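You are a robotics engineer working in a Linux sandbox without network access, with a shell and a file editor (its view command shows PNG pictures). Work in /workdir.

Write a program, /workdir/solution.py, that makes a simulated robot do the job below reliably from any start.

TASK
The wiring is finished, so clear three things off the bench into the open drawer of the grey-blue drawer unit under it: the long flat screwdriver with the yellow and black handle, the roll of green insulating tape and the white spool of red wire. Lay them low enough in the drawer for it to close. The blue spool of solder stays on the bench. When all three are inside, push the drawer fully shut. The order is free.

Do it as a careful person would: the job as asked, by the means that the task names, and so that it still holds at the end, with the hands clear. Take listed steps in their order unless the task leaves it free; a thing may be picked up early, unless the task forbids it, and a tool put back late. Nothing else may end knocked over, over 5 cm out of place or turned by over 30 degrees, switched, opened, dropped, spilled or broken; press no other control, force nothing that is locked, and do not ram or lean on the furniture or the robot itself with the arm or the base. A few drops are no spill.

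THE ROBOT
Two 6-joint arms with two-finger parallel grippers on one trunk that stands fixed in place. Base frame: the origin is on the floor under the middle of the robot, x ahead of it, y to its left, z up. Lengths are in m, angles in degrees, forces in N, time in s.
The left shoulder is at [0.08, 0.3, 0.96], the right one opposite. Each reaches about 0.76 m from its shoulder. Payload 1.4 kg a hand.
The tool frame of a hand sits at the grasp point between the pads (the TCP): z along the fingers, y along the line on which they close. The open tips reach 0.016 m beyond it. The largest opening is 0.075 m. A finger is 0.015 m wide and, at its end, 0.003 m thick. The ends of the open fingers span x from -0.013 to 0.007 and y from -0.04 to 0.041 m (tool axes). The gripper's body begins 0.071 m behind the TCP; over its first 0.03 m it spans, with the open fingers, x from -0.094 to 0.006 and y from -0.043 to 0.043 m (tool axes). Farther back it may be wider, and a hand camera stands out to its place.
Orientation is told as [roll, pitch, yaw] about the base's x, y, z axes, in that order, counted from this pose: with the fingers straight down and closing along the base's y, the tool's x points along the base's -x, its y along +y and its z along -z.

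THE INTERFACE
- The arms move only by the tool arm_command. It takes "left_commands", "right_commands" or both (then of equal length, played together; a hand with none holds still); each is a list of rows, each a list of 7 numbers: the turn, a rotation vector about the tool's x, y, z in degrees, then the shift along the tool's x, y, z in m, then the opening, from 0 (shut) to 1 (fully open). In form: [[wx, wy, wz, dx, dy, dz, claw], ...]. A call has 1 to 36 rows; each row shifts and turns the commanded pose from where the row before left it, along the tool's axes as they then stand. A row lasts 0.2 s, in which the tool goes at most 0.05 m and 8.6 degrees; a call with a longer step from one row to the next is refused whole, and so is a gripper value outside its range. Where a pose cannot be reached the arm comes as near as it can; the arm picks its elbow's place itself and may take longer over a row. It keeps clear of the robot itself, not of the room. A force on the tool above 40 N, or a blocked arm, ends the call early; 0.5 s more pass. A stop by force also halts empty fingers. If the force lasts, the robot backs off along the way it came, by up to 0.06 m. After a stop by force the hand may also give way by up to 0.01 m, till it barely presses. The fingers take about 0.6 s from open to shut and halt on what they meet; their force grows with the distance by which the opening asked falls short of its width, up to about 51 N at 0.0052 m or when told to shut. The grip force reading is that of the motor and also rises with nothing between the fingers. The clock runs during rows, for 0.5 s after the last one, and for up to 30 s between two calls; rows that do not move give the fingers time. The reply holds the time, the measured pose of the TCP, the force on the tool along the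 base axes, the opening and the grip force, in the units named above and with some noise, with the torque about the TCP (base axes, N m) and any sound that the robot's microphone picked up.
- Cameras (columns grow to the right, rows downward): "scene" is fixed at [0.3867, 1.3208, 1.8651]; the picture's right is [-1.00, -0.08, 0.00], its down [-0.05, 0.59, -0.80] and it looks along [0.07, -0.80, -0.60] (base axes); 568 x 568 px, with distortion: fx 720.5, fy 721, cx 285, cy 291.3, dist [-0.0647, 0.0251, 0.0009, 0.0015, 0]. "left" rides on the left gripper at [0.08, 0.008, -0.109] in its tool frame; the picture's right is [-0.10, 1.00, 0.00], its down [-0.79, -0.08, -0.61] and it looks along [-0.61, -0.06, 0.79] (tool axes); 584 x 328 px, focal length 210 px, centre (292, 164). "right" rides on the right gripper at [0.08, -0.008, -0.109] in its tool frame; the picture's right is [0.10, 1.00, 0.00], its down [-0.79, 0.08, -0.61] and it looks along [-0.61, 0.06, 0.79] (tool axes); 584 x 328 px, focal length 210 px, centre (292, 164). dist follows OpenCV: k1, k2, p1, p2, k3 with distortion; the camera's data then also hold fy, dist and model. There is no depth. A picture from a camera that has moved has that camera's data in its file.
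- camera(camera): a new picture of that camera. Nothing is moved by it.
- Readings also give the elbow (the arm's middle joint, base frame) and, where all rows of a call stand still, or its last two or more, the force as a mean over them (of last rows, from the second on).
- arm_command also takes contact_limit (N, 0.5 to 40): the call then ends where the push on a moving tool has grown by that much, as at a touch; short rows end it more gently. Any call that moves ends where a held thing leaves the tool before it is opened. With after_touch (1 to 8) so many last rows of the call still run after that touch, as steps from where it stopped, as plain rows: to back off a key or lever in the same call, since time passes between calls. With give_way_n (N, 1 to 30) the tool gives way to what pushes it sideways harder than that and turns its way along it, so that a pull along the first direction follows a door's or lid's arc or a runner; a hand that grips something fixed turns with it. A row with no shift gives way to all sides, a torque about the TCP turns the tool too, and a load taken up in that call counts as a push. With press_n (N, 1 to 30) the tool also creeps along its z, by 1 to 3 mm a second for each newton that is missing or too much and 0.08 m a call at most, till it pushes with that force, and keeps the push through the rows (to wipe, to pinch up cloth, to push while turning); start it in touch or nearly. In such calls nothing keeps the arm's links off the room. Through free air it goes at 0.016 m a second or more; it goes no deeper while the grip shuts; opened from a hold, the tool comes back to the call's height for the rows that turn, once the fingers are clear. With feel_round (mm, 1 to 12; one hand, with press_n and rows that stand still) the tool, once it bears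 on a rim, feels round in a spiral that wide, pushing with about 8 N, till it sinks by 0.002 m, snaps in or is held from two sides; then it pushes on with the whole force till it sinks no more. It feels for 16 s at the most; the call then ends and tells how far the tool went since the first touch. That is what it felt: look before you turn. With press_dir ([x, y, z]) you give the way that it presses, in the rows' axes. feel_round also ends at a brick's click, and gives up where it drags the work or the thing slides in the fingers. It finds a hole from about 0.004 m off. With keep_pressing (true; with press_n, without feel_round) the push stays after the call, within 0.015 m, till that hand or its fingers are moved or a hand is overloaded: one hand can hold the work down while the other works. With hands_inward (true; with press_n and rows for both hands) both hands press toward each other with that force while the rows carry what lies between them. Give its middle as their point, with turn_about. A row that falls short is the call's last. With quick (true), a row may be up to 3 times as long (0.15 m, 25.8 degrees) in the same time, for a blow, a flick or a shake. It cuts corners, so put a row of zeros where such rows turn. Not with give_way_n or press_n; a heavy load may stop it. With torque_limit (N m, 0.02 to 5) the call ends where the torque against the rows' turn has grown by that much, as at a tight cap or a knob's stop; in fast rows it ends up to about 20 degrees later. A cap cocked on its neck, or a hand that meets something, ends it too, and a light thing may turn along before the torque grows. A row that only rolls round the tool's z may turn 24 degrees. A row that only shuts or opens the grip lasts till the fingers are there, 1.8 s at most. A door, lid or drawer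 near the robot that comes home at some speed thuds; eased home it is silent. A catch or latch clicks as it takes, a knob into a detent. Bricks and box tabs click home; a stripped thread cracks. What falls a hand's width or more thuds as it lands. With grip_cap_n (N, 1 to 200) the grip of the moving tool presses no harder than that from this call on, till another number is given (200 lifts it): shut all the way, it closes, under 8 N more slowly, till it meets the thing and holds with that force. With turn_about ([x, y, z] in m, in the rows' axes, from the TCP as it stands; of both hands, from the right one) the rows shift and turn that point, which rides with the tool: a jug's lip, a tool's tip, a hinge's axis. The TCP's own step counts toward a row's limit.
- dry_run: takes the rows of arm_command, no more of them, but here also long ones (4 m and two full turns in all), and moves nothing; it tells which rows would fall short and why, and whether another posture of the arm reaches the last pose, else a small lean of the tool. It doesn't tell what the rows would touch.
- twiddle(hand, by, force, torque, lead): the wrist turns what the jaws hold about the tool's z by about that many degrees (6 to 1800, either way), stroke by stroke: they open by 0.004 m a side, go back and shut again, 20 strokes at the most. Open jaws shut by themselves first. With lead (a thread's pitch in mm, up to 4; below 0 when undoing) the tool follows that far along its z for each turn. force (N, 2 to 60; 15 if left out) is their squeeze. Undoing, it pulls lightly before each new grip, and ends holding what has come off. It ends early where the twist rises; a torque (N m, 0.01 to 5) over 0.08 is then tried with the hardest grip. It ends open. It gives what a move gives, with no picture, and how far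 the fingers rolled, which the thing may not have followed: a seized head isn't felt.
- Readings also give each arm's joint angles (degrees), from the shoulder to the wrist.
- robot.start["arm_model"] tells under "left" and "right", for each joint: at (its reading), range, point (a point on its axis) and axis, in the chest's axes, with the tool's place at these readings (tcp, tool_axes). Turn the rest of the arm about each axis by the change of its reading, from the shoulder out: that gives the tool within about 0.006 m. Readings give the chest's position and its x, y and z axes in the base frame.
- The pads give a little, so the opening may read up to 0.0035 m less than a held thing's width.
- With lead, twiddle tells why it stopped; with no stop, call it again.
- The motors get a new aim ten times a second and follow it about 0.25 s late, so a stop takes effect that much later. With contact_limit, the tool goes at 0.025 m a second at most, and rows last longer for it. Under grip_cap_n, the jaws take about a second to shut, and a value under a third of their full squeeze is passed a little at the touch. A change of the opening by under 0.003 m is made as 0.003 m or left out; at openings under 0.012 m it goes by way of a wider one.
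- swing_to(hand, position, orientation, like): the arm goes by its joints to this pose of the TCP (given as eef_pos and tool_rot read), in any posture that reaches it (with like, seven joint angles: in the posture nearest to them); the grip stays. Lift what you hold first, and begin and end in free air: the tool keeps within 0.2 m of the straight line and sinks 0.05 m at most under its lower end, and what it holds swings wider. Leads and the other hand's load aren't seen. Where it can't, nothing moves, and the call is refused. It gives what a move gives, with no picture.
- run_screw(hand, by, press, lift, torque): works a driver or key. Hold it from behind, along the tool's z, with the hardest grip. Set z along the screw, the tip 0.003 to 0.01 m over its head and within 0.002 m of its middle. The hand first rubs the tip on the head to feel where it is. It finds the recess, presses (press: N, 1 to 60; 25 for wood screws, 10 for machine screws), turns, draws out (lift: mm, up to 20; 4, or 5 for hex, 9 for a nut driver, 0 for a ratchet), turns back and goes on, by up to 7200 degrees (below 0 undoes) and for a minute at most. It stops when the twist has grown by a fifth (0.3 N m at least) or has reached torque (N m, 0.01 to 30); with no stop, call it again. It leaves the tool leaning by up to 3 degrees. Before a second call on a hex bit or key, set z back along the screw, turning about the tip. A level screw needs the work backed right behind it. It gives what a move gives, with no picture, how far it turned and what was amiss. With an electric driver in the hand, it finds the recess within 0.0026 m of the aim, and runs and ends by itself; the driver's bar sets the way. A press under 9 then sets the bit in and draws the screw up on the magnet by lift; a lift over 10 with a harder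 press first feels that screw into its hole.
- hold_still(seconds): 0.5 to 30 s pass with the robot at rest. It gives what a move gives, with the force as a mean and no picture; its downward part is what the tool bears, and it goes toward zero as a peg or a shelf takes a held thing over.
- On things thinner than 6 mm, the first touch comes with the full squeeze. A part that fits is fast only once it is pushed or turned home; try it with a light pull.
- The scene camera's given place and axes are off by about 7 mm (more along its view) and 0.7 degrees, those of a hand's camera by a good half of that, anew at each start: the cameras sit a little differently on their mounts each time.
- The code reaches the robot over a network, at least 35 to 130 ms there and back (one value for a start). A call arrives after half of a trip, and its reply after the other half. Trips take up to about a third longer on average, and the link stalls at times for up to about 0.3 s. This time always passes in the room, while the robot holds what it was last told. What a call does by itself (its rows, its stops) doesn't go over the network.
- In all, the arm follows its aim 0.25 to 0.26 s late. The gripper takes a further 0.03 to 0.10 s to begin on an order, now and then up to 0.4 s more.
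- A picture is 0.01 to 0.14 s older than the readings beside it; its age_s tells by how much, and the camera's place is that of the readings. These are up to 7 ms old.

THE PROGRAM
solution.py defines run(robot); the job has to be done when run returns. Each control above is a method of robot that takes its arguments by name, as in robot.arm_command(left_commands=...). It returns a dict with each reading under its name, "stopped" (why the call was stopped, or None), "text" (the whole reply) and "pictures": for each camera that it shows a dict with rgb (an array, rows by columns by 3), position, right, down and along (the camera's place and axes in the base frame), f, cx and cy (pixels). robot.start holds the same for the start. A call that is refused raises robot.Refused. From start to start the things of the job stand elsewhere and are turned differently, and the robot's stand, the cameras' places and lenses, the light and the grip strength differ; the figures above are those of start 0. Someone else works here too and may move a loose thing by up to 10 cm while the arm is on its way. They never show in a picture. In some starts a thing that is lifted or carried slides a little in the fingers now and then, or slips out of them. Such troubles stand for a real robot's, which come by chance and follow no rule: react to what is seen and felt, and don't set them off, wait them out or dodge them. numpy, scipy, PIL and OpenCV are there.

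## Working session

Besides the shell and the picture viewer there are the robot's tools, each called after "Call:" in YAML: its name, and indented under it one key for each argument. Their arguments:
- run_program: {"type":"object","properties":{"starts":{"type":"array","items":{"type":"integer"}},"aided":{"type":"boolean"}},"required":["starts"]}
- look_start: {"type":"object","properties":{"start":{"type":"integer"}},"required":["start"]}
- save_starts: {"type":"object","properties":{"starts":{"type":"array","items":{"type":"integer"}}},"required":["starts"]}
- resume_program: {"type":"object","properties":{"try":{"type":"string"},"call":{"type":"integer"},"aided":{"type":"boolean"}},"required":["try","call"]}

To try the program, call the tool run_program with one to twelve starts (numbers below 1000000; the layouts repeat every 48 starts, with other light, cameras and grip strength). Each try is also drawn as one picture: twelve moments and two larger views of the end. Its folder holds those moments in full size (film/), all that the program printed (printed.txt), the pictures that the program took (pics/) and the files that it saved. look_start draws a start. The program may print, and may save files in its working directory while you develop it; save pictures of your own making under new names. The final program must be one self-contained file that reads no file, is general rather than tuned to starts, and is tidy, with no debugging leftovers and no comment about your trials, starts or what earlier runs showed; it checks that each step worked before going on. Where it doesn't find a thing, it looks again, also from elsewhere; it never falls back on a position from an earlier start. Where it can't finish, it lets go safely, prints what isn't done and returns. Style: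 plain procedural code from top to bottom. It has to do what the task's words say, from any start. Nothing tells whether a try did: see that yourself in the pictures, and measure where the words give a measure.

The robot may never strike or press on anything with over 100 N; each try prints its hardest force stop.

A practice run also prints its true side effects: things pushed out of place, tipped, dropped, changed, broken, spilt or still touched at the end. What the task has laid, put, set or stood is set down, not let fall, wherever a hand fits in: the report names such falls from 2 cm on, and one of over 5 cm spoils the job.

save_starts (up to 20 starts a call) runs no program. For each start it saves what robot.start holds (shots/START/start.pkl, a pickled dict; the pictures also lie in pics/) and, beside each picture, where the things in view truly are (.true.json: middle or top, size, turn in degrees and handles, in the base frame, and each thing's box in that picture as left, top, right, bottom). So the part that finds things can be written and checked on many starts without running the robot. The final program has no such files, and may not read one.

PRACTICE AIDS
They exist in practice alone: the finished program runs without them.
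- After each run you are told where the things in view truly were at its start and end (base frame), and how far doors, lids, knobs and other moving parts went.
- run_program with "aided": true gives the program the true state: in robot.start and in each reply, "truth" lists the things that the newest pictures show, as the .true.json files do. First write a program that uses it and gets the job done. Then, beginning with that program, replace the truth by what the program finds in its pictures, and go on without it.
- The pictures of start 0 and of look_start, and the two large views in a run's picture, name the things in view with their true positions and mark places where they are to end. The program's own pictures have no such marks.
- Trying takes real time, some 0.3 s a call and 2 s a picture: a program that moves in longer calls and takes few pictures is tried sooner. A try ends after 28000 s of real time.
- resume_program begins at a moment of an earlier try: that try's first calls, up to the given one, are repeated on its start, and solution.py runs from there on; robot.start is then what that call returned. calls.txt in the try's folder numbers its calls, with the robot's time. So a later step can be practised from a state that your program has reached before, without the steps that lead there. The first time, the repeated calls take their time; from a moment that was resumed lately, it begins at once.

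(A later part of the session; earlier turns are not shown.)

Call:
run_program:
  starts: [30,41,22,35,43,9,18,32,10,47]
  aided: true

```text
start 30: the program ran to its end; ended at 402 s after 214 calls; force stops 0; side effects: flat screwdriver was dropped, not set down; flat screwdriver was let fall 30 cm into its place; picture: runs/015_start30/film.png
truly, at the start (base frame, m): flat screwdriver middle [0.662, -0.088, 0.865], turned -142.0 degrees; second drawer inside top [0.598, -0.12, 0.503], turned -90.0 degrees; insulating tape middle [0.75, 0.289, 0.859], turned 82.0 degrees; spool of red wire middle [0.814, -0.251, 0.864], turned -119.0 degrees; second drawer middle [0.541, -0.12, 0.511], slid to 0.25 (shut 0.0, open 0.395)
truly, at the end (base frame, m): flat screwdriver middle [0.424, -0.271, 0.565], turned -4.0 degrees; second drawer inside top [0.598, -0.12, 0.503], turned -90.0 degrees; insulating tape middle [0.472, -0.023, 0.512], turned -9.0 degrees; spool of red wire middle [0.479, -0.235, 0.517], turned -21.0 degrees; second drawer middle [0.541, -0.12, 0.511], slid to 0.25 (shut 0.0, open 0.395)
truly, parts that move: second drawer slides from 0 (shut) to 395 (open) mm: 250 at the start, 250 to 250 on the way, 250 at the end; top drawer slides from 0 (shut) to 395 (open) mm: 0 at the start, 0 to 0 on the way, 0 at the end; third drawer slides from 0 (shut) to 395 (open) mm: 0 at the start, 0 to 0 on the way, 0 at the end; bottom drawer slides from 0 (shut) to 395 (open) mm: 0 at the start, 0 to 0 on the way, 0 at the end; glue gun trigger turns from 0 (shut) to 24 (open) degrees: -0 at the start, -0 to -0 on the way, -0 at the end; amplifier gain knob turns from 0 (shut) to 270 (open) degrees: 0 at the start, 0 to 0 on the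 way, 0 at the end
Not done: the drawer stays open, as it lacks the screwdriver.

start 41: the program ran to its end; ended at 373 s after 191 calls; force stops 0; side effects: flat screwdriver on the floor; flat screwdriver was dropped, not set down; picture: runs/015_start41/film.png
truly, at the start (base frame, m): flat screwdriver middle [0.728, -0.064, 0.865], turned -159.0 degrees; second drawer inside top [0.598, -0.07, 0.503], turned -90.0 degrees; insulating tape middle [0.64, 0.142, 0.859], turned -163.0 degrees; spool of red wire middle [0.628, -0.224, 0.864], turned 78.0 degrees; second drawer middle [0.541, -0.07, 0.511], slid to 0.25 (shut 0.0, open 0.395)
truly, at the end (base frame, m): flat screwdriver middle [0.478, -0.367, 0.007], turned 3.0 degrees; second drawer inside top [0.598, -0.07, 0.503], turned -90.0 degrees; insulating tape middle [0.474, 0.024, 0.512], turned 122.0 degrees; spool of red wire middle [0.477, -0.179, 0.517], turned 160.0 degrees; second drawer middle [0.541, -0.07, 0.511], slid to 0.25 (shut 0.0, open 0.395)
truly, parts that move: second drawer slides from 0 (shut) to 395 (open) mm: 250 at the start, 250 to 250 on the way, 250 at the end; glue gun trigger turns from 0 (shut) to 24 (open) degrees: -0 at the start, -0 to -0 on the way, -0 at the end; top drawer slides from 0 (shut) to 395 (open) mm: 0 at the start, 0 to 0 on the way, 0 at the end; third drawer slides from 0 (shut) to 395 (open) mm: 0 at the start, 0 to 0 on the way, 0 at the end; bottom drawer slides from 0 (shut) to 395 (open) mm: 0 at the start, 0 to 0 on the way, 0 at the end; amplifier gain knob turns from 0 (shut) to 270 (open) degrees: 0 at the start, 0 to 0 on the way, 0 at the end
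Not done: the drawer stays open, as it lacks the screwdriver.

start 22: the program ran to its end; ended at 355 s after 200 calls; force stops 0; side effects: flat screwdriver was dropped, not set down; flat screwdriver was let fall 19 cm into its place; picture: runs/015_start22/film.png
truly, at the start (base frame, m): flat screwdriver middle [0.633, -0.031, 0.865], turned -171.0 degrees; second drawer inside top [0.548, -0.07, 0.503], turned -90.0 degrees; insulating tape middle [0.608, 0.186, 0.859], turned 113.0 degrees; spool of red wire middle [0.721, -0.191, 0.864], turned -24.0 degrees; second drawer middle [0.491, -0.07, 0.511], slid to 0.25 (shut 0.0, open 0.395); new brass piezo disc middle [0.805, 0.17, 0.85], turned -90.0 degrees
truly, at the end (base frame, m): flat screwdriver middle [0.488, -0.122, 0.67], turned 26.0 degrees; second drawer inside top [0.548, -0.07, 0.503], turned -90.0 degrees; insulating tape middle [0.421, 0.039, 0.512], turned 29.0 degrees; spool of red wire middle [0.419, -0.171, 0.517], turned 51.0 degrees; second drawer middle [0.491, -0.07, 0.511], slid to 0.25 (shut 0.0, open 0.395)
truly, parts that move: second drawer slides from 0 (shut) to 395 (open) mm: 250 at the start, 250 to 250 on the way, 250 at the end; top drawer slides from 0 (shut) to 395 (open) mm: 0 at the start, 0 to 0 on the way, 0 at the end; amplifier power key slides from 0 (shut) to 1 (open) mm: -0 at the start, -0 to -0 on the way, -0 at the end; third drawer slides from 0 (shut) to 395 (open) mm: 0 at the start, 0 to 0 on the way, 0 at the end; bottom drawer slides from 0 (shut) to 395 (open) mm: 0 at the start, 0 to 0 on the way, 0 at the end; glue gun trigger turns from 0 (shut) to 24 (open) degrees: -0 at the start, -0 to -0 on the way, -0 at the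 end; amplifier gain knob turns from 0 (shut) to 270 (open) degrees: 0 at the start, 0 to 0 on the way, 0 at the end
Not done: the drawer stays open, as it lacks the screwdriver.

start 35: the program ran to its end; ended at 195 s after 139 calls; force stops 0; side effects: none; picture: runs/015_start35/film.png
truly, at the start (base frame, m): flat screwdriver middle [0.695, -0.08, 0.865], turned 170.0 degrees; second drawer inside top [0.548, -0.07, 0.503], turned -90.0 degrees; insulating tape middle [0.673, 0.183, 0.859], turned -47.0 degrees; spool of red wire middle [0.687, -0.26, 0.864], turned -96.0 degrees; second drawer middle [0.491, -0.07, 0.511], slid to 0.25 (shut 0.0, open 0.395); new brass piezo disc middle [0.805, 0.17, 0.85], turned -90.0 degrees
truly, at the end (base frame, m): insulating tape middle [0.676, 0.038, 0.512], turned -140.0 degrees; second drawer middle [0.741, -0.07, 0.511], slid to -0.0 (shut 0.0, open 0.395)
truly, parts that move: second drawer slides from 0 (shut) to 395 (open) mm: 250 at the start, -0 to 250 on the way, -0 at the end; amplifier power key slides from 0 (shut) to 1 (open) mm: -0 at the start, -0 to -0 on the way, -0 at the end; top drawer slides from 0 (shut) to 395 (open) mm: 0 at the start, 0 to 0 on the way, 0 at the end; amplifier gain knob turns from 0 (shut) to 270 (open) degrees: 0 at the start, 0 to 0 on the way, 0 at the end; third drawer slides from 0 (shut) to 395 (open) mm: 0 at the start, 0 to 0 on the way, 0 at the end; bottom drawer slides from 0 (shut) to 395 (open) mm: 0 at the start, 0 to 0 on the way, 0 at the end; glue gun trigger turns from 0 (shut) to 24 (open) degrees: -0 at the start, -0 to -0 on the way, -0 at the end; fume fan switch turns from -12 (shut) to 12 (open) degrees: -12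 at the start, -12 to -12 on the way, -12 at the end

start 43: the program ran to its end; ended at 336 s after 183 calls; force stops 0; side effects: flat screwdriver was dropped, not set down; flat screwdriver was let fall 30 cm into its place; picture: runs/015_start43/film.png
truly, at the start (base frame, m): flat screwdriver middle [0.675, 0.037, 0.865], turned 178.0 degrees; second drawer inside top [0.548, -0.07, 0.503], turned -90.0 degrees; insulating tape middle [0.724, 0.187, 0.859], turned -161.0 degrees; spool of red wire middle [0.556, -0.164, 0.864], turned 125.0 degrees; second drawer middle [0.491, -0.07, 0.511], slid to 0.25 (shut 0.0, open 0.395); new brass piezo disc middle [0.805, 0.17, 0.85], turned -90.0 degrees
truly, at the end (base frame, m): flat screwdriver middle [0.414, 0.083, 0.548], turned 147.0 degrees; second drawer inside top [0.548, -0.07, 0.503], turned -90.0 degrees; insulating tape middle [0.417, 0.031, 0.512], turned 113.0 degrees; spool of red wire middle [0.424, -0.181, 0.517], turned -161.0 degrees; second drawer middle [0.492, -0.07, 0.511], slid to 0.2498 (shut 0.0, open 0.395)
truly, parts that move: second drawer slides from 0 (shut) to 395 (open) mm: 250 at the start, 249.7 to 250 on the way, 249.8 at the end; top drawer slides from 0 (shut) to 395 (open) mm: 0 at the start, 0 to 0 on the way, 0 at the end; glue gun trigger turns from 0 (shut) to 24 (open) degrees: -0 at the start, -0 to -0 on the way, -0 at the end; third drawer slides from 0 (shut) to 395 (open) mm: 0 at the start, 0 to 0 on the way, 0 at the end; bottom drawer slides from 0 (shut) to 395 (open) mm: 0 at the start, 0 to 0 on the way, 0 at the end; amplifier power key slides from 0 (shut) to 1 (open) mm: -0 at the start, -0 to -0 on the way, -0 at the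 end; amplifier gain knob turns from 0 (shut) to 270 (open) degrees: 0 at the start, 0 to 0 on the way, 0 at the end
Not done: the drawer stays open, as it lacks the screwdriver.

start 9: the program ran to its end; ended at 210 s after 146 calls; force stops 0; side effects: none; picture: runs/015_start9/film.png
truly, at the start (base frame, m): flat screwdriver middle [0.67, -0.103, 0.865], turned -105.0 degrees; second drawer inside top [0.498, -0.12, 0.503], turned -90.0 degrees; insulating tape middle [0.657, 0.282, 0.859], turned -80.0 degrees; spool of red wire middle [0.543, -0.245, 0.864], turned -112.0 degrees; second drawer middle [0.441, -0.12, 0.511], slid to 0.25 (shut 0.0, open 0.395); new brass piezo disc middle [0.755, 0.12, 0.85], turned -90.0 degrees; top drawer middle [0.691, -0.12, 0.616], slid to 0.0 (shut 0.0, open 0.395)
truly, at the end (base frame, m): insulating tape middle [0.618, -0.021, 0.512], turned -171.0 degrees; spool of red wire middle [0.614, -0.236, 0.517], turned -20.0 degrees; second drawer middle [0.691, -0.12, 0.511], slid to -0.0 (shut 0.0, open 0.395)
truly, parts that move: second drawer slides from 0 (shut) to 395 (open) mm: 250 at the start, -0 to 250 on the way, -0 at the end; top drawer slides from 0 (shut) to 395 (open) mm: 0 at the start, 0 to 0 on the way, 0 at the end; glue gun trigger turns from 0 (shut) to 24 (open) degrees: -0 at the start, -0 to -0 on the way, -0 at the end; third drawer slides from 0 (shut) to 395 (open) mm: 0 at the start, 0 to 0 on the way, 0 at the end; bottom drawer slides from 0 (shut) to 395 (open) mm: 0 at the start, 0 to 0 on the way, 0 at the end; amplifier gain knob turns from 0 (shut) to 270 (open) degrees: 0 at the start, 0 to 0 on the way, 0 at the end; fume fan switch turns from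 -12 (shut) to 12 (open) degrees: -12 at the start, -12 to -12 on the way, -12 at the end; amplifier power key slides from 0 (shut) to 1 (open) mm: -0 at the start, -0 to -0 on the way, -0 at the end

start 18: the program ran to its end; ended at 676 s after 293 calls; force stops 0; side effects: none; picture: runs/015_start18/film.png
truly, at the start (base frame, m): flat screwdriver middle [0.704, 0.014, 0.865], turned 105.0 degrees; second drawer inside top [0.548, -0.07, 0.503], turned -90.0 degrees; insulating tape middle [0.63, 0.262, 0.859], turned 178.0 degrees; spool of red wire middle [0.626, -0.246, 0.864], turned -130.0 degrees; second drawer middle [0.491, -0.07, 0.511], slid to 0.25 (shut 0.0, open 0.395); new brass piezo disc middle [0.805, 0.17, 0.85], turned -90.0 degrees
truly, at the end (base frame, m): flat screwdriver middle [0.749, -0.032, 0.51], turned 89.0 degrees; spool of red wire middle [0.689, -0.175, 0.517], turned -51.0 degrees; second drawer middle [0.741, -0.07, 0.511], slid to -0.0 (shut 0.0, open 0.395)
truly, parts that move: second drawer slides from 0 (shut) to 395 (open) mm: 250 at the start, -0 to 250 on the way, -0 at the end; top drawer slides from 0 (shut) to 395 (open) mm: 0 at the start, 0 to 0 on the way, 0 at the end; third drawer slides from 0 (shut) to 395 (open) mm: 0 at the start, 0 to 0 on the way, 0 at the end; bottom drawer slides from 0 (shut) to 395 (open) mm: 0 at the start, 0 to 0 on the way, 0 at the end; glue gun trigger turns from 0 (shut) to 24 (open) degrees: -0 at the start, -0 to -0 on the way, -0 at the end; amplifier gain knob turns from 0 (shut) to 270 (open) degrees: 0 at the start, 0 to 0 on the way, 0 at the end

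start 32: the program ran to its end; ended at 263 s after 172 calls; force stops 0; side effects: none; picture: runs/015_start32/film.png
truly, at the start (base frame, m): flat screwdriver middle [0.696, -0.066, 0.865], turned -68.0 degrees; second drawer inside top [0.598, -0.07, 0.503], turned -90.0 degrees; insulating tape middle [0.714, 0.116, 0.859], turned -23.0 degrees; spool of red wire middle [0.748, -0.312, 0.864], turned -121.0 degrees; second drawer middle [0.541, -0.07, 0.511], slid to 0.25 (shut 0.0, open 0.395)
truly, at the end (base frame, m): insulating tape middle [0.707, 0.024, 0.512], turned -103.0 degrees; second drawer middle [0.791, -0.07, 0.511], slid to -0.0 (shut 0.0, open 0.395)
truly, parts that move: second drawer slides from 0 (shut) to 395 (open) mm: 250 at the start, -0 to 250.1 on the way, -0 at the end; top drawer slides from 0 (shut) to 395 (open) mm: 0 at the start, 0 to 0 on the way, 0 at the end; amplifier gain knob turns from 0 (shut) to 270 (open) degrees: 0 at the start, 0 to 0 on the way, 0 at the end; glue gun trigger turns from 0 (shut) to 24 (open) degrees: -0 at the start, -0 to -0 on the way, -0 at the end; third drawer slides from 0 (shut) to 395 (open) mm: 0 at the start, 0 to 0 on the way, 0 at the end; bottom drawer slides from 0 (shut) to 395 (open) mm: 0 at the start, 0 to 0 on the way, 0 at the end; fume fan switch turns from -12 (shut) to 12 (open) degrees: -12 at the start, -12 to -12 on the way, -12 at the end

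start 10: the program ran to its end; ended at 356 s after 196 calls; force stops 0; side effects: none; picture: runs/015_start10/film.png
truly, at the start (base frame, m): flat screwdriver middle [0.729, -0.006, 0.865], turned 93.0 degrees; second drawer inside top [0.548, -0.07, 0.503], turned -90.0 degrees; insulating tape middle [0.689, 0.332, 0.859], turned 8.0 degrees; spool of red wire middle [0.619, -0.213, 0.864], turned 93.0 degrees; second drawer middle [0.491, -0.07, 0.511], slid to 0.25 (shut 0.0, open 0.395); new brass piezo disc middle [0.805, 0.17, 0.85], turned -90.0 degrees
truly, at the end (base frame, m): flat screwdriver middle [0.708, -0.01, 0.51], turned 64.0 degrees; spool of red wire middle [0.681, -0.176, 0.517], turned 165.0 degrees; second drawer middle [0.741, -0.07, 0.511], slid to -0.0 (shut 0.0, open 0.395)
truly, parts that move: second drawer slides from 0 (shut) to 395 (open) mm: 250 at the start, 0 to 250 on the way, -0 at the end; glue gun trigger turns from 0 (shut) to 24 (open) degrees: -0 at the start, -0 to -0 on the way, -0 at the end; top drawer slides from 0 (shut) to 395 (open) mm: 0 at the start, 0 to 0 on the way, 0 at the end; third drawer slides from 0 (shut) to 395 (open) mm: 0 at the start, 0 to 0 on the way, 0 at the end; bottom drawer slides from 0 (shut) to 395 (open) mm: 0 at the start, 0 to 0 on the way, 0 at the end; amplifier gain knob turns from 0 (shut) to 270 (open) degrees: 0 at the start, 0 to 0 on the way, 0 at the end

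start 47: the program ran to its end; ended at 284 s after 195 calls; force stops 0; side effects: none; picture: runs/015_start47/film.png
truly, at the start (base frame, m): flat screwdriver middle [0.715, 0.095, 0.865], turned -100.0 degrees; second drawer inside top [0.548, 0.03, 0.503], turned -90.0 degrees; insulating tape middle [0.592, 0.263, 0.859], turned 140.0 degrees; spool of red wire middle [0.73, -0.231, 0.864], turned 59.0 degrees; second drawer middle [0.491, 0.03, 0.511], slid to 0.25 (shut 0.0, open 0.395); new brass piezo disc middle [0.805, 0.27, 0.85], turned -90.0 degrees
truly, at the end (base frame, m): flat screwdriver middle [0.722, -0.012, 0.518], turned -88.0 degrees; insulating tape middle [0.667, 0.129, 0.512], turned 53.0 degrees; spool of red wire middle [0.674, -0.074, 0.517], turned 145.0 degrees; second drawer middle [0.741, 0.03, 0.511], slid to -0.0 (shut 0.0, open 0.395)
truly, parts that move: second drawer slides from 0 (shut) to 395 (open) mm: 250 at the start, -0 to 250 on the way, -0 at the end; top drawer slides from 0 (shut) to 395 (open) mm: 0 at the start, 0 to 0 on the way, 0 at the end; third drawer slides from 0 (shut) to 395 (open) mm: 0 at the start, 0 to 0 on the way, 0 at the end; bottom drawer slides from 0 (shut) to 395 (open) mm: 0 at the start, 0 to 0 on the way, 0 at the end; glue gun trigger turns from 0 (shut) to 24 (open) degrees: -0 at the start, -0 to -0 on the way, -0 at the end; fume fan switch turns from -12 (shut) to 12 (open) degrees: -12 at the start, -12 to -12 on the way, -12 at the end; amplifier power key slides from 0 (shut) to 1 (open) mm: -0 at the start, -0 to -0 on the way, -0 at the end; amplifier gain knob turns from 0 (shut) to 270 (open) degrees: 0 at the start, 0 to 0 on the way, 0 at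 the end
```

```bash
cd /workdir; python summ.py 015; cat plan2.py; cat tr.sh pick.py
```

```text
9 Tsp Ssp Tta Sta Wsc Wsc Tsc Ssc Tsc Ssc Dc | ta z512 gap35, sp z517 gap19, sc z536 gap-6
      Ssc #97 >> ['stopped in row 8 (right hand): the held thing left the tool; the commanded pose is now the measured one']
10 Tsp Ssp Tta Sta Psc Psc Psc Wsc Wsc Psc Wsc Psc Wsc Tsc Ssc Dc | ta z512 gap26, sp z517 gap29, sc z510 gap7
18 Tta Sta Tsp Ssp Psc Psc Wsc Psc Wsc Psc Wsc Psc Wsc Psc Wsc Wsc Psc Wsc Psc Wsc Psc Wsc Psc Wsc Psc Wsc Psc Wsc Wsc Psc Wsc Psc Wsc Wsc Psc Wsc Psc Wsc Psc Wsc Tsc Ssc Dc | ta z512 gap37, sp z517 gap29, sc z510 gap20


def plan_pull(world, name):
    """A way to slide a far thing nearer with the shut fingertips on its top: hand, first and last pose, or None."""
    state, best = world['things'][name], None
    blocks, tops = obstacles(world, name)
    for hand in SIDE:
        toward, distance = bearing(hand, state)
        if name == 'screwdriver':
            across = turn(state[3] + np.copysign(90, wrap(toward - state[3])))[:, 0]
            spots = np.array([(.015, .018), (.015, .008), (.04, .008)]) @ [turn(state[3])[:, 0], across]
        else:
            spots = np.array(PRESS_SPOTS[name]) @ turn(toward)[:, :2].T
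        options = grid(np.arange(len(spots)), [1, -1], np.arange(30, 76, 3), np.arange(-75, 76, 15), np.arange(.03, .15, .02))
        spot, side, bank, swerve, length = options.T
        first = backed(np.c_[state[:3] + spots[spot.astype(int)] + HEIGHT[name] * UP, toward + 90 * side, -side * bank, 0 * bank], .015)
        shift = -length[:, None] * turn(toward + swerve)[:, :, 0]
        last = first + np.c_[shift, 0 * shift]
        body = lain(name, state) + np.insert(line(shift / 4, shift, 4), 3, 0, -1)[:, :, None]
        clear = np.minimum(clearance(hand, line(first, last, 3), 0, blocks, tops, 12).min(1) + .01, gap(body, blocks).min(1))
        far, ends = bearing(hand, state[:3] + shift)[1], to_bench(world, state[:3] + shift)
        score = (np.minimum(clear, .02) - .4 * np.maximum(far, .57) - .05 * length - .0002 * bank - .003 * spot - .0001 * abs(swerve)
                 + .001 * np.minimum(arm(hand, first)[0], 8) - .00001 * abs(first[:, 3] - world['aim'][hand][3]))
        score[(clear < .002) | (ends[:, 0] < .30) | (ends[:, 1] < -.27) | (far > distance - .015) | (distance < .575)] = -1
        if name == 'screwdriver':
            score[-shift @ across < .85 * length] = -1
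        k = score.argmax()
        if score[k] > (best['score'] if best else -1):
            best = dict(score=score[k], hand=hand, first=first[k], last=last[k])
    return best


def plan_draw(world, name):
    """A way to draw the far screwdriver nearer by its shaft: hand, grasp and shift, or None."""
    state, best = world['things'][name], None
    blocks, tops = obstacles(world, name)
    ends = to_room(world, grid([.305, .33, .36], np.arange(-.22, .5, .04), [BENCH_Z]))
    shifts = np.c_[ends - state[:3], 0 * ends]
    body = gap(lain(name, state) + line(shifts / 8, shifts, 8)[:, :, None, :4], blocks).min(1)
    for hand, along, sense in itertools.product(SIDE, (.09, .115, .14), (0, 180)):
        takes, merits = grasps(world, hand, name, [wrap(state[3] + sense)], along)
        if not len(takes) or merits.max() < .005:
            continue
        grasp, far = takes[merits.argmax()], bearing(hand, ends)[1]
        clear = np.minimum(body, clearance(hand, raised(grasp, .01) + line(0 * shifts, shifts, 6), OPENING[name], blocks, tops).min(1) + .01)
        score = merits.max() + np.minimum(clear, .02) - .4 * np.maximum(far, .56) - .04 * np.linalg.norm(shifts, axis=1) - .05 * along
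        score[(clear < .005) | (far > bearing(hand, state)[1] - .02)] = -1
        k = score.argmax()
        if score[k] > (best['score'] if best else -1):
            best = dict(score=score[k], hand=hand, along=along, width=SHAFT_WIDTH, grasp=grasp, shift=shifts[k])
    return best


def plan_push(world):
    """Hand and poses for pushing the drawer's front with the shut fingertips, beside its handle."""
    best, yaw = None, world['bench'][3]
    options = grid([-.14, .14], [-120, -105, -90, -75, 75, 90, 105, 120], [0, 15, 30, 45], [0, 15, 30], [45, 55, 65], [0, 15, 30])
    y, heading = options[:, :2].T
    first, last = (backed(np.c_[to_room(world, np.c_[.0405 + x + 0 * y, y, .542 + 0 * y]), yaw + heading, -np.sign(heading) * bank, tilt], .016)
                   for x, (bank, tilt) in ((0, options[:, 2:4].T), (TRAVEL, options[:, 4:].T)))
    start = first - np.r_[.035 * turn(yaw)[:, 0], 0, 0, 0]
    above = raised(start, CARRY_Z - .55)
    for hand in SIDE:
        clear = clearance(hand, line(above, start, 9), 0, *obstacles(world)).min(1)
        for share in np.linspace(0, 1, 5):
            blocks, tops = obstacles(world, pushed=share * TRAVEL)
            clear = np.minimum(clear, clearance(hand, first + share * (last - first), 0, blocks[-2:], blocks + tops) + .015 * (1 - share))
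        room = arm(hand, line(first, last, 5))[0].min(1)
        score = np.minimum(clear, .02) + .0007 * np.minimum(room, 15) + .01 * (axes(first) + axes(last))[:, :, 2] @ turn(yaw)[:, 0]
        k = score.argmax()
        if clear[k] > 0 and score[k] > (best['score'] if best else -1):
            best = dict(score=score[k], clear=clear[k], room=room[k], hand=hand, above=above[k], start=start[k], first=first[k], last=last[k])
    return best


def route(world, hand, goal, load=None):
    """A curved way from the hand's aim to a pose, within reach and clear of the room. A load stays over bench and drawer."""
    start, share = world['aim'][hand], np.linspace(0, 1, 17)[:, None]
    bows = grid(BOWS, BOWS, [0, .06, .14], [-.5, 0, .5])
    middles = (start + goal) / 2 + np.c_[bows[:, :3], bows[:, 3:] * (goal - start)[3:]]
    paths = (1 - share) ** 2 * start + 2 * share * (1 - share) * middles[:, None] + share ** 2 * goal
    room = arm(hand, paths)[0]
    cost = (np.linalg.norm(np.diff(paths[..., :3], axis=1), axis=2).sum(1) + .02 * abs(bows[:, 3]) + .1 * bows[:, 2]
            + (np.maximum(14 - room, 0) ** 2).mean(1) / 100)
    if load is not None:
        x, y, _ = np.moveaxis(to_bench(world, paths[..., :3]), -1, 0)
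        cost += np.mean(~((x > .28) & (y > -.29) | (x > .085) & (abs(y) < .135)), 1)
    k = np.argsort(cost)[:200]
    blocks, tops = obstacles(world)
    clear = np.where(room[k] > 0, clearance(hand, paths[k], .075, blocks + tops, tops), .02)
    if load is not None:
        clear = np.minimum(clear, gap(carried(paths[k], load), blocks + tops))
    return paths[k[np.argmin(cost[k] + (np.maximum(.035 - clear, 0) ** 2).mean(1) * 4000)], 1:]


def plan_look(world, spot):
    """Hand and pose for a slanting look at a spot on the bench or in the drawer, or None."""
    options = grid(np.arange(-120, 121, 15), [0], [10, 25, 40], [.25, .3, .35, .42, .5])
    poses = np.c_[0 * options[:, :3], options[:, :3]]
    poses[:, :3] = spot - np.einsum('nij,nj->ni', axes(poses), CAMERA + options[:, 3:] * [-.26, 0, .97])
    descents = line(poses + np.outer(np.maximum(CARRY_Z - poses[:, 2], 0), UPWARD), poses, 5)
    blocks, tops = obstacles(world)
    scores = np.array([np.minimum(clearance(hand, descents, 0, blocks + tops, tops).min(1), .035) for hand in SIDE]) - .03 * options[:, 3]
    which, k = np.unravel_index(scores.argmax(), scores.shape)
    return (list(SIDE)[which], poses[k]) if scores.max() > 0 else None
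# sh tr.sh RUN from to : compact trace
grep -v -e ' picture ' -e '-> None$' runs/$1/trace.txt | sed -e 's/way:<(4, 6)> //' -e 's/0\.\([0-9][0-9][0-9]\)/\1/g' -e 's/, / /g' -e 's/^ *//' | cut -c1-170 | sed -n "$2,$3p"
# python pick.py RUN i j k ... -> pics/a.jpg
import sys
from common import *
ims=[]
for a in sys.argv[1:]:
    if not a.isdigit(): L=pickle.load(open('runs/'+a+'/log.pkl','rb'));continue
    tag,c,r=L[int(a)];im=r['pictures'][c]['rgb'][:,:,::-1].copy()
    if c=='scene': im=cv2.resize(im[120:448],(584,328))
    cv2.putText(im,tag,(5,20),0,.7,(0,0,255),2);ims.append(im)
sheet(ims,3,'pics/a.jpg')Traceback (most recent call last):
  File "/workdir/summ.py", line 9, in <module>
    if '>>' in l and 'click' not in l: notes.append(o[-1]+' '+l.strip()[:125])
                                                    ~^^^^
IndexError: list index out of range
```

```bash
cd /workdir; cat head.py plan.py
```

```text
"""Clears the screwdriver, the tape and the spool of wire into the open drawer and pushes the drawer shut."""
import itertools

import cv2
import numpy as np
from scipy.spatial.transform import Rotation as Rot

SIDE = {'left': 1, 'right': -1}
UPPER, FORE, LINK5, HAND, OFFSET = 0.264, 0.2523, 0.0738, 0.1665, 0.0435
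CAMERA = np.array([.08, 0, -.109])
DOWN, UP = np.diag([-1., 1, -1]), np.array([0, 0, 1.])


def base(hand):
    return np.array([.06, .3 * SIDE[hand], .96])



def axes(pose):
    """Tool axes for poses (x, y, z, heading, bank, tilt). Tilt leans the fingers toward the heading."""
    return Rot.from_euler('ZXY', (pose[..., 3:] * [1, 1, -1]).reshape(-1, 3), degrees=True).as_matrix().reshape(pose.shape[:-1] + (3, 3)) @ DOWN


def wrap(angle):
    return (angle + 180) % 360 - 180


def arm(hand, pose, straightest=34):
    """Room left in the joints (degrees, below 0 when out of reach) and balls (x, y, z, radius) round wrist and forearm."""
    R = axes(pose)
    x, y, z = np.moveaxis(R, -1, 0)
    hub = pose[..., :3] - HAND * z - OFFSET * x
    span = hub - base(hand)
    out = span * [1, 1, 0] / np.linalg.norm(span[..., :2], axis=-1, keepdims=True)
    pitch = np.arctan2((z * out).sum(-1), -z[..., 2])[..., None]
    motor = out * np.cos(pitch) + UP * np.sin(pitch)
    wrist = hub - LINK5 * (out * np.sin(pitch) - UP * np.cos(pitch))
    r, h = ((wrist - base(hand)) * out).sum(-1) - .02, wrist[..., 2] - base(hand)[2]
    bend = np.arccos(np.clip((r * r + h * h - UPPER ** 2 - FORE ** 2) / (2 * UPPER * FORE), -1, 1))
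    lean = np.arctan2(r, h) - np.arctan2(FORE * np.sin(bend), UPPER + FORE * np.cos(bend))
    elbow = base(hand) + (.02 + UPPER * np.sin(lean))[..., None] * out + UPPER * np.cos(lean)[..., None] * UP
    roll = np.arctan2((y * motor).sum(-1), -(x * motor).sum(-1))
    swing = np.arctan2(out[..., 1], out[..., 0])
    bend, lean, pitch, roll, swing = np.degrees([bend, lean, pitch[..., 0], roll, swing])
    room = np.min([bend - straightest, 145 - bend, 110 - lean, 110 - abs(roll), 110 - abs(swing), 82 - abs(166.25 - pitch - lean - bend)], axis=0)
    balls = [hub + .03 * motor, hub + .063 * motor, (hub + wrist) / 2] + [wrist + k * (elbow - wrist) for k in (0, .2, .4, .6, .8, 1)]
    return room, np.insert(np.stack(balls, -2), 3, .042, axis=-1)


def gripper(width):
    """Balls (x, y, z, radius) in the tool's frame that cover the fingers, the gripper's body and its camera."""
    lines = [((-.0435, 0, -.105, .032), (-.0435, 0, -.17, .032), 3), ((0, 0, -.145, .009), (.06, 0, -.125, .009), 3), ((.087, 0, -.118, .024),) * 2 + (1,)]
    for side in (1, -1):
        tip, root = side * (width / 2 + .002), side * (width / 2 + .023)
        lines += [((.004, tip, .013, .003), (.002, root, -.06, .006), 5), ((-.005, tip, .013, .003), (-.085, root, -.06, .006), 5),
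                  ((-.02, root, -.06, .006), (-.06, root, -.06, .006), 2), ((-.012, side * .028, -.085, .018), (-.078, side * .028, -.085, .018), 3)]
    return np.vstack([np.linspace(*line) for line in lines])


def block(origin, yaw, low, high, rounding=0):
    middle = np.add(low, high) / 2
    return np.r_[origin[:3] + turn(yaw) @ middle, yaw, high - middle - [rounding, rounding, 0], rounding]


def thing_blocks(name, state):
    if name == 'screwdriver':
        return [block(state, state[3], (-.044, -.017, 0), (.06, .017, .032), .005), block(state, state[3], (.06, -.004, 0), (.168, .004, .016))]
    return [block(state, 0, (-.031, -.031, 0), (.031, .031, HEIGHT[name]), .031)]


def lain(name, state):
    """Balls that cover a thing in these states."""
    return carried(state * [1, 1, 1, 1, 0, 0], thing_balls(name) * [-1, 1, -1, 1])


def thing_balls(name):
    if name == 'screwdriver':
        return np.vstack([np.linspace((-.028, 0, .016, .016), (.045, 0, .014, .014), 4), np.linspace((.08, 0, .01, .004), (.164, 0, .004, .004), 5)])
    return np.insert(rings((HEIGHT[name] / 2, .022))[::6], 3, .0095, axis=1)


HEIGHT = {'tape': .019, 'spool': .028, 'screwdriver': .031}
WIDTH = {'tape': .062, 'spool': .061, 'screwdriver': .032}
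TOP_HANDLE = ((.244, -.085, .619), (.29, .085, .633))
HANDLE = ((-.006, -.085, .513), (.041, .085, .527))
TRUNK = [((-.075, -.44, .78), (.16, .44, .85)), ((-.09, -.09, 0), (.09, .09, .8))]
BACK_OF_BENCH = ((.56, -.331, .85), (.92, 1.2, .90))


def obstacles(world, but=None, pushed=0):
    """Blocks that the whole hand keeps clear of, and the two tops that the fingertips may touch."""
    bench = world['bench']
    drawer = to_room(world, np.array([pushed, 0, 0]))
    blocks = [block(bench, bench[3], *box[:2]) for box in UNDER + OVER[:1] + [TOP_HANDLE, BACK_OF_BENCH]]
    blocks += [block(drawer, bench[3], *box[:2]) for box in DRAWER[1:] + [HANDLE]]
    blocks += [part for name, state in world['things'].items() if name != but for part in thing_blocks(name, state)]
    blocks += [block(np.zeros(3), 0, *box) for box in TRUNK]
    return blocks, [block(bench, bench[3], *OVER[1][:2]), block(drawer, bench[3], *DRAWER[0][:2])]


def gap(balls, blocks):
    """Least distance from each set of balls to any of the blocks."""
    x, y, z, radius = np.moveaxis(np.float32(balls), -1, 0)
    least = np.full(x.shape, 1, np.float32)
    for cx, cy, cz, yaw, hx, hy, hz, rounding in np.float32(blocks):
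        c, s = np.cos(np.radians(yaw)), np.sin(np.radians(yaw))
        u, v = abs((x - cx) * c + (y - cy) * s) - hx, abs((y - cy) * c - (x - cx) * s) - hy
        flat = np.hypot(np.maximum(u, 0), np.maximum(v, 0)) + np.minimum(np.maximum(u, v), 0) - rounding
        w = abs(z - cz) - hz
        least = np.minimum(least, np.hypot(np.maximum(flat, 0), np.maximum(w, 0)) + np.minimum(np.maximum(flat, w), 0))
    return (least - radius).min(-1)


def carried(pose, balls):
    """Balls that are given in the tool's frame, at these poses."""
    spots = pose[..., None, :3] + balls[..., :3] @ np.swapaxes(axes(pose), -1, -2)
    return np.concatenate([spots, np.broadcast_to(balls[..., 3:], spots.shape[:-1] + (1,))], -1)


def clearance(hand, pose, width, blocks, tops, straightest=34):
    """Least gap between arm and room at each pose (-1 when out of reach), less an allowance for the hand's unknown lean."""
    room, links = arm(hand, pose, straightest)
    balls = gripper(width)
    lever = np.linalg.norm(balls[:, :3] * [1, 0, 1], axis=1)
    balls[:, 3] += .06 * np.minimum(lever, .15)
    balls = np.concatenate([carried(pose[room > 0], balls[lever.argsort()]), links[room > 0]], -2)
    result = np.full(room.shape, -1.)
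    result[room > 0] = np.minimum(gap(balls, blocks), gap(balls[:, (lever < .05).sum():], tops))
    return result


def grid(*values):
    return np.stack(np.meshgrid(*values, indexing='ij'), -1).reshape(-1, len(values)).astype(float)


def holding(state, angles, along):
    """Poses at which the fingers, turned by these angles, stand round a thing, so far along it. At the shaft they reach the bench."""
    pose = np.concatenate([np.broadcast_to(state[..., :3], angles.shape), angles], -1)
    pose[..., :3] += along * turn(state[..., 3])[..., 0] + (.011 if along > SHAFT_START else .019) * UP
    pose[..., :3] -= .006 * np.sin(np.radians(angles[..., 2:])) * turn(angles[..., 0])[..., 0]
    return pose


def raised(pose, height):
    return pose + [0, 0, height, 0, 0, 0]


def backed(pose, distance):
    return np.concatenate([pose[..., :3] - distance * axes(pose)[..., 2], pose[..., 3:]], -1)


def bearing(hand, spot):
    """Direction and distance of a spot from a shoulder, seen from above."""
    x, y = np.moveaxis(spot[..., :2] - base(hand)[:2], -1, 0)
    return np.degrees(np.arctan2(y, x)), np.hypot(x, y)


def to_room(world, points):
    return world['bench'][:3] + points @ turn(world['bench'][3]).T


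def to_bench(world, points):
    return (points - world['bench'][:3]) @ turn(world['bench'][3])


def line(a, b, count):
    return np.linspace(a, b, count, axis=-2)


OPENING = {'tape': .075, 'spool': .075, 'screwdriver': .056}
CORNERS = {'tape': (.15, .118, FLOOR_Z), 'spool': (.15, -.118, FLOOR_Z)}
GRIP = {'tape': 25, 'spool': 25, 'screwdriver': 35}
CARRY_Z, HOVER, GOOD_PLAN = .925, .08, .021
PRESS_SPOTS = {'tape': [(.027, 0), (0, .026), (0, -.026)], 'spool': [(.012, 0), (0, 0), (-.012, 0), (-.021, 0)]}
BOWS = [-.6, -.45, -.32, -.22, -.14, -.07, 0, .07, .14, .22, .32, .45]
SHAFT_START, SHAFT_WIDTH = .06, .0064
UPWARD = np.array([0, 0, 1, 0, 0, 0])


def stored(state):
    return state[2] < .7


def grasps(world, hand, name, headings, along):
    """The best way to take a thing for each tilt of the fingers, with a score."""
    state = world['things'][name]
    poses = holding(state, grid(headings, np.arange(-40, 41, 5) if name == 'screwdriver' else [0], np.arange(5, 46, 5)), along)
    clear = clearance(hand, line(backed(poses, HOVER), poses, 3), OPENING[name], *obstacles(world, name)).min(1)
    toward = bearing(hand, state)[0]
    score = (np.minimum(clear, .015) + .0004 * np.minimum(arm(hand, poses)[0], 15) - .00003 * abs(wrap(poses[:, 3] - toward))
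             - .00001 * poses[:, 4] ** 2 - .001 * np.maximum(abs(poses[:, 4]) - 25, 0) - .0003 * np.maximum(abs(poses[:, 5] - 22) - 10, 0))
    best = [k[score[k].argmax()] for tilt in np.unique(poses[:, 5]) for k in [np.flatnonzero((poses[:, 5] == tilt) & (clear > .002))] if len(k)]
    return poses[best], score[best]


def way_in(world, place, gate_x):
    """The poses by which a hand comes from above the bench's edge down to a place in the drawer."""
    way = np.repeat(place[..., None, :], 4, -2)
    way[..., :2, :3] += ((gate_x - to_bench(world, place[..., :3])[..., 0])[..., None] * turn(world['bench'][3])[:, 0])[..., None, :]
    way[..., 2] = [CARRY_Z, .615, FLOOR_Z + .06, FLOOR_Z + .019]
    return way


def plan_storing(world, hand, name, sense):
    """The best grasp of a thing with a matching way into the drawer: (score, grasp, way, the thing's state there) or None."""
    long = name == 'screwdriver'
    along = .012 if long else 0
    takes, merits = grasps(world, hand, name, [wrap(world['things'][name][3] + sense)] if long else np.arange(-150, 151, 10), along)
    if not len(takes):
        return None
    blocks, tops = obstacles(world, name)
    kept = [thing_blocks(other, to_room(world, np.array(spot)))[0] for other, spot in CORNERS.items()
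            if other != name and not (other in world['things'] and stored(world['things'][other]))]
    options = grid(np.arange(.12, .225, .015), np.arange(-.12, .121, .02), np.arange(-140, 141, 10),
                   np.arange(-30, 31, 10) if long else [-10, 0, 10], np.arange(0, 46, 5))
    misfit = abs(options[:, 4:] - takes[:, 5])
    pairing = np.where(misfit > (10 if long else 20), -1, merits - (.0008 if long else .0004) * misfit)
    score = pairing.max(1) - (.00005 if long else .0003) * abs(options[:, 3])
    if not long:
        score -= .15 * np.linalg.norm(options[:, :2] - CORNERS[name][:2], axis=1)
    states = np.c_[to_room(world, np.insert(options[:, :2], 2, FLOOR_Z, 1)), options[:, 2] + sense, 0 * options[:, :2]]
    places = holding(states, options[:, 2:], along)
    fits = np.full(len(options), -1.)
    k = np.flatnonzero((score > -.5) & (arm(hand, places)[0] > 0))
    fits[k] = gap(lain(name, states[k]), blocks + kept)
    k = k[fits[k] > .004]
    fits[k] = np.minimum(fits[k] + .004, clearance(hand, places[k], OPENING[name], blocks, tops))
    k = k[np.argsort(-(score + np.minimum(fits, .025))[k])[:120]]
    if not len(k):
        return None
    ways = np.stack([way_in(world, places[k], x) for x in (.09, .12, .15)], 1)
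    steps = np.concatenate([line(ways[:, :, 0], ways[:, :, 1], 10), line(ways[:, :, 1], ways[:, :, 2], 4)[:, :, 1:]], 2)
    load = lain(name, states[k])[:, None, None] + np.insert((steps - places[k, None, None])[..., :3], 3, 0, -1)[..., None, :]
    passing = np.minimum(clearance(hand, steps, OPENING[name], blocks, tops), gap(load, blocks + tops) + .004).min(2)
    clear = np.minimum(fits[k], passing.max(1))
    n = (score[k] + np.minimum(clear, .025)).argmax()
    if clear[n] < .004:
        return None
    return dict(score=score[k[n]] + min(clear[n], .025), clear=clear[n], hand=hand, along=along, width=WIDTH[name],
                grasp=takes[pairing[k[n]].argmax()], way=ways[n, passing[n].argmax()], state=states[k[n]])


def best_storing(world, name):
    plans = [plan_storing(world, hand, name, sense) for hand in SIDE for sense in ((0, 180) if name == 'screwdriver' else (0,))]
    return max(filter(None, plans), key=lambda plan: plan['score'], default=None)
```

View /workdir/runs/015_start30/film.png

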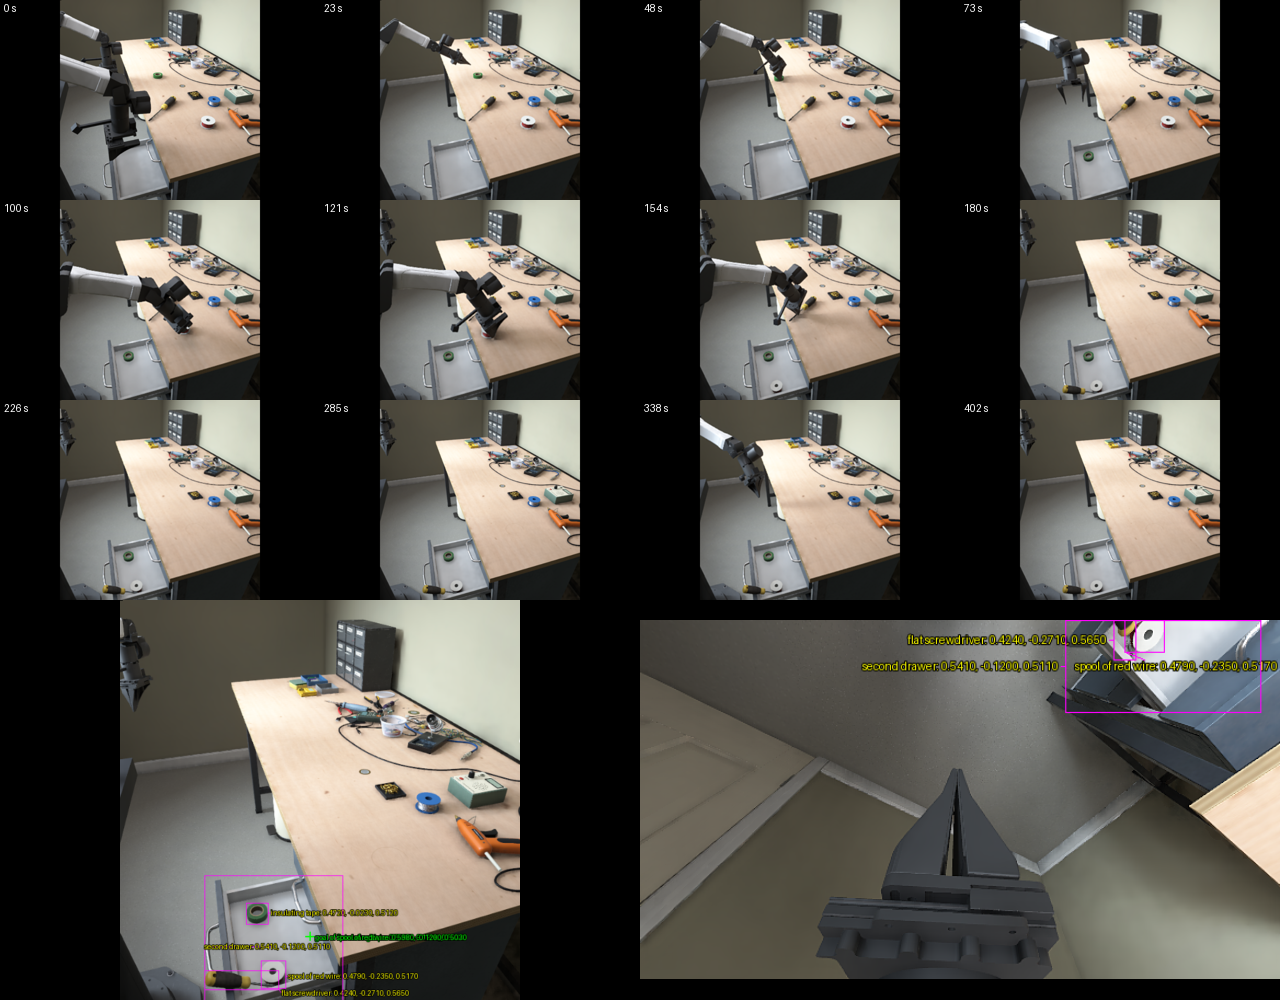

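```bash
cd /workdir; cat summ.py; cat harness.py; grep -n "draw_nearer" runs/015_start30/trace.txt | head; grep -n "draw_nearer" runs/015_start22/trace.txt | head -3
```

```text
from dv import *
import sys,re
for run in sorted(glob.glob('runs/'+sys.argv[1]+'_*'),key=lambda r:int(r.split('start')[1])):
    s=int(run.split('start')[1]);w=true_world(s);o=[];notes=[];cur='';ws=[]
    for l in open(run+'/trace.txt'):
        m=re.match(r'(draw_nearer|take|pull_nearer|search|inspect|store|shut_drawer) ?(\w*)',l)
        if m: cur=m[1];o.append({'draw_nearer':'W','take':'T','pull_nearer':'P','search':'?','inspect':'I','store':'S','shut_drawer':'D'}[cur]+m[2][:2]);ws=[]
        if l.startswith('-> False'): o[-1]+='x'
        if '>>' in l and 'click' not in l: notes.append(o[-1]+' '+l.strip()[:125])
        if 'click' in l: o[-1]+='c'
        m=re.search(r' w([\d.]+) g(\d+)',l)
        if m and cur=='store' and int(m[2])>10:
            ws.append(float(m[1]))
            if abs(ws[-1]-ws[0])>1.5 and '~' not in o[-1]: o[-1]+=f'~{ws[0]}>{ws[-1]}'
        if 'Error' in l: notes.append(l)
    T={}
    for t,c,r in getlog(run[5:]):
        if 'shut' not in t: T.update({x['name']:x for x in r['truth']})
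    e=[]
    for n in N:
        if N[n] in T:
            x=T[N[n]];c=np.array(x['handles'][0] if 'handles' in x else x['centre']);st=np.r_[c[:2],.503,x['yaw'],0,0]
            g=gap(lain(n,st),obstacles(dict(bench=w['bench'],things={}))[0])
            e.append(f"{n[:2]} z{x['centre'][2]*1000:.0f} gap{g*1000:.0f}")
    print(s,' '.join(o),'|',', '.join(e))
    for n in notes[:6]: print('     ',n)


# ---------------- development harness
import pickle, time, traceback
_L=[];_T=[];_depth=[0];_W=[None];_truth={}
_N={'tape':'insulating tape','spool':'spool of red wire','screwdriver':'flat screwdriver'}
def _f(x):
    if isinstance(x,np.ndarray):
        if x.shape==(6,): return '['+' '.join(f'{v:.3f}' for v in x[:3])+' '+' '.join(f'{v:.0f}' for v in x[3:])+']'
        return str(x.round(3).tolist()) if x.size<7 else f'<{x.shape}>'
    if isinstance(x,dict): return '' if 'aim' in x else 'view' if 'tones' in x else '{'+' '.join(f'{k}:{_f(v)}' for k,v in x.items())+'}'
    if isinstance(x,(float,np.floating)): return f'{x:.3f}'
    if isinstance(x,(list,tuple)): return '('+','.join(_f(v) for v in x[:5])+')'
    return '' if isinstance(x,_Proxy) else str(x)
def _log(s): _T.append('  '*_depth[0]+s)
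class _Proxy:
    def __init__(s,r): s._r=r;s.start=r.start;s.Refused=r.Refused;s.n=0
    def __getattr__(s,name):
        def call(**kw):
            r=getattr(s._r,name)(**kw);s.n+=1
            for t in r.get('truth') or []: _truth[t['name']]=t
            if name=='camera':
                c=kw['camera'];_L.append((f'{len(_L)} {_stack[-1]}',c,dict(pictures=r['pictures'],truth=r.get('truth') or [],reading={k:v for k,v in _W[0]['reply'].items() if k not in('pictures','text')})));_log(f'#{s.n} picture {len(_L)-1} {c}')
            elif name!='dry_run':
                h=kw.get('hand') or ('left' if 'left_commands' in kw else 'right');s.last=(h,r)
                extra=[l for l in r['text'].split('\n') if not l.startswith(('time_s','left_','right_','chest')) and 'joints allow' not in l and 'stops so far' not in l]
                if extra: _log(f'#{s.n} >> {extra}')
            return r
        return call
_stack=['run']
def _wrap(name,quiet=False):
    g=globals()[name]
    def w(*a,**k):
        for x in a:
            if isinstance(x,dict) and 'aim' in x: _W[0]=x
        if not quiet: _log(f'{name} '+' '.join(filter(None,map(_f,a))));_depth[0]+=1;_stack.append(name+' '+' '.join(x for x in a if isinstance(x,str)))
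        t=time.process_time()
        try: r=g(*a,**k)
        finally:
            if not quiet: _depth[0]-=1;_stack.pop()
        if name in('move','set_fingers'):
            W,h=a[1],a[2];rp=W['reply'];d=reading(W,h)-W['aim'][h]
            _log(f"#{a[0].n} t{rp['time_s']} {h[0]} {name[:4]} {_f(W['aim'][h])} off {(d[:3]*1000).round().astype(int).tolist()} {d[3:].round().astype(int).tolist()} F{np.round(rp[h+'_force']).astype(int).tolist()} w{rp[h+'_width']*1000:.1f} g{rp[h+'_grasp_force']:.0f} elb{rp[h+'_joint angles'][3]:.0f}"+('' if r in(True,None) else ' STOPPED'))
        elif name=='locate':
            tr=_truth.get(_N[a[1]]);e=''
            if tr and r[0] is not None:
                c=np.array(tr['handles'][0] if 'handles' in tr else tr['centre']);c[2]=.85 if tr['centre'][2]>.7 else .503;e=f" err {((r[0][:3]-c)*1000).round().astype(int).tolist()}"+(f" {wrap(r[0][3]-tr['yaw']):.0f}" if 'handles' in tr else '')+(f" tilt{tr['tilt']}" if tr['tilt'] else '')
            if r[1]>.3: _log(f'see {a[1]} {_f(r)}{e}')
        elif quiet: _log(f'{name} '+' '.join(x for x in a if isinstance(x,str))+f' -> {_f(r)} ({time.process_time()-t:.1f}s)')
        else: _log(f'-> {_f(r)}')
        return r
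    globals()[name]=w
for _n in ('move','set_fingers','locate','best_storing','plan_pull','plan_draw','plan_push'): _wrap(_n,True)
for _n in ('survey','take','store','pull_nearer','shut_drawer','park','search','inspect','draw_nearer','set_down','check_drawer','withdraw'):
    if _n in globals(): _wrap(_n)
_run=run
def run(robot):
    try: _run(_Proxy(robot))
    except Exception: _log(traceback.format_exc());print(traceback.format_exc()[-600:])
    finally:
        if _W[0]: _log('bench '+_f(_W[0].get('bench'))+' mount '+_f(_W[0]['mount']))
        open('trace.txt','w').write('\n'.join(_T)+'\n');pickle.dump(_L,open('log.pkl','wb'))
171:draw_nearer screwdriver {score:-0.206 hand:right along:0.140 width:0.006 grasp:[0.597 -0.134 0.861 40 0 35] shift:[-0.076 -0.187 0.000 0 -0 0]}
180:draw_nearer screwdriver {score:-0.208 hand:right along:0.140 width:0.006 grasp:[0.621 -0.118 0.861 34 0 40] shift:[-0.108 -0.193 0.000 0 -0 0]}
142:draw_nearer screwdriver {score:-0.197 hand:right along:0.115 width:0.006 grasp:[0.579 -0.036 0.861 7 10 35] shift:[-0.124 -0.074 0.000 0 -0 0]}
151:draw_nearer screwdriver {score:-0.199 hand:right along:0.140 width:0.006 grasp:[0.573 -0.032 0.861 6 5 35] shift:[-0.143 -0.077 0.000 0 -0 0]}
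```

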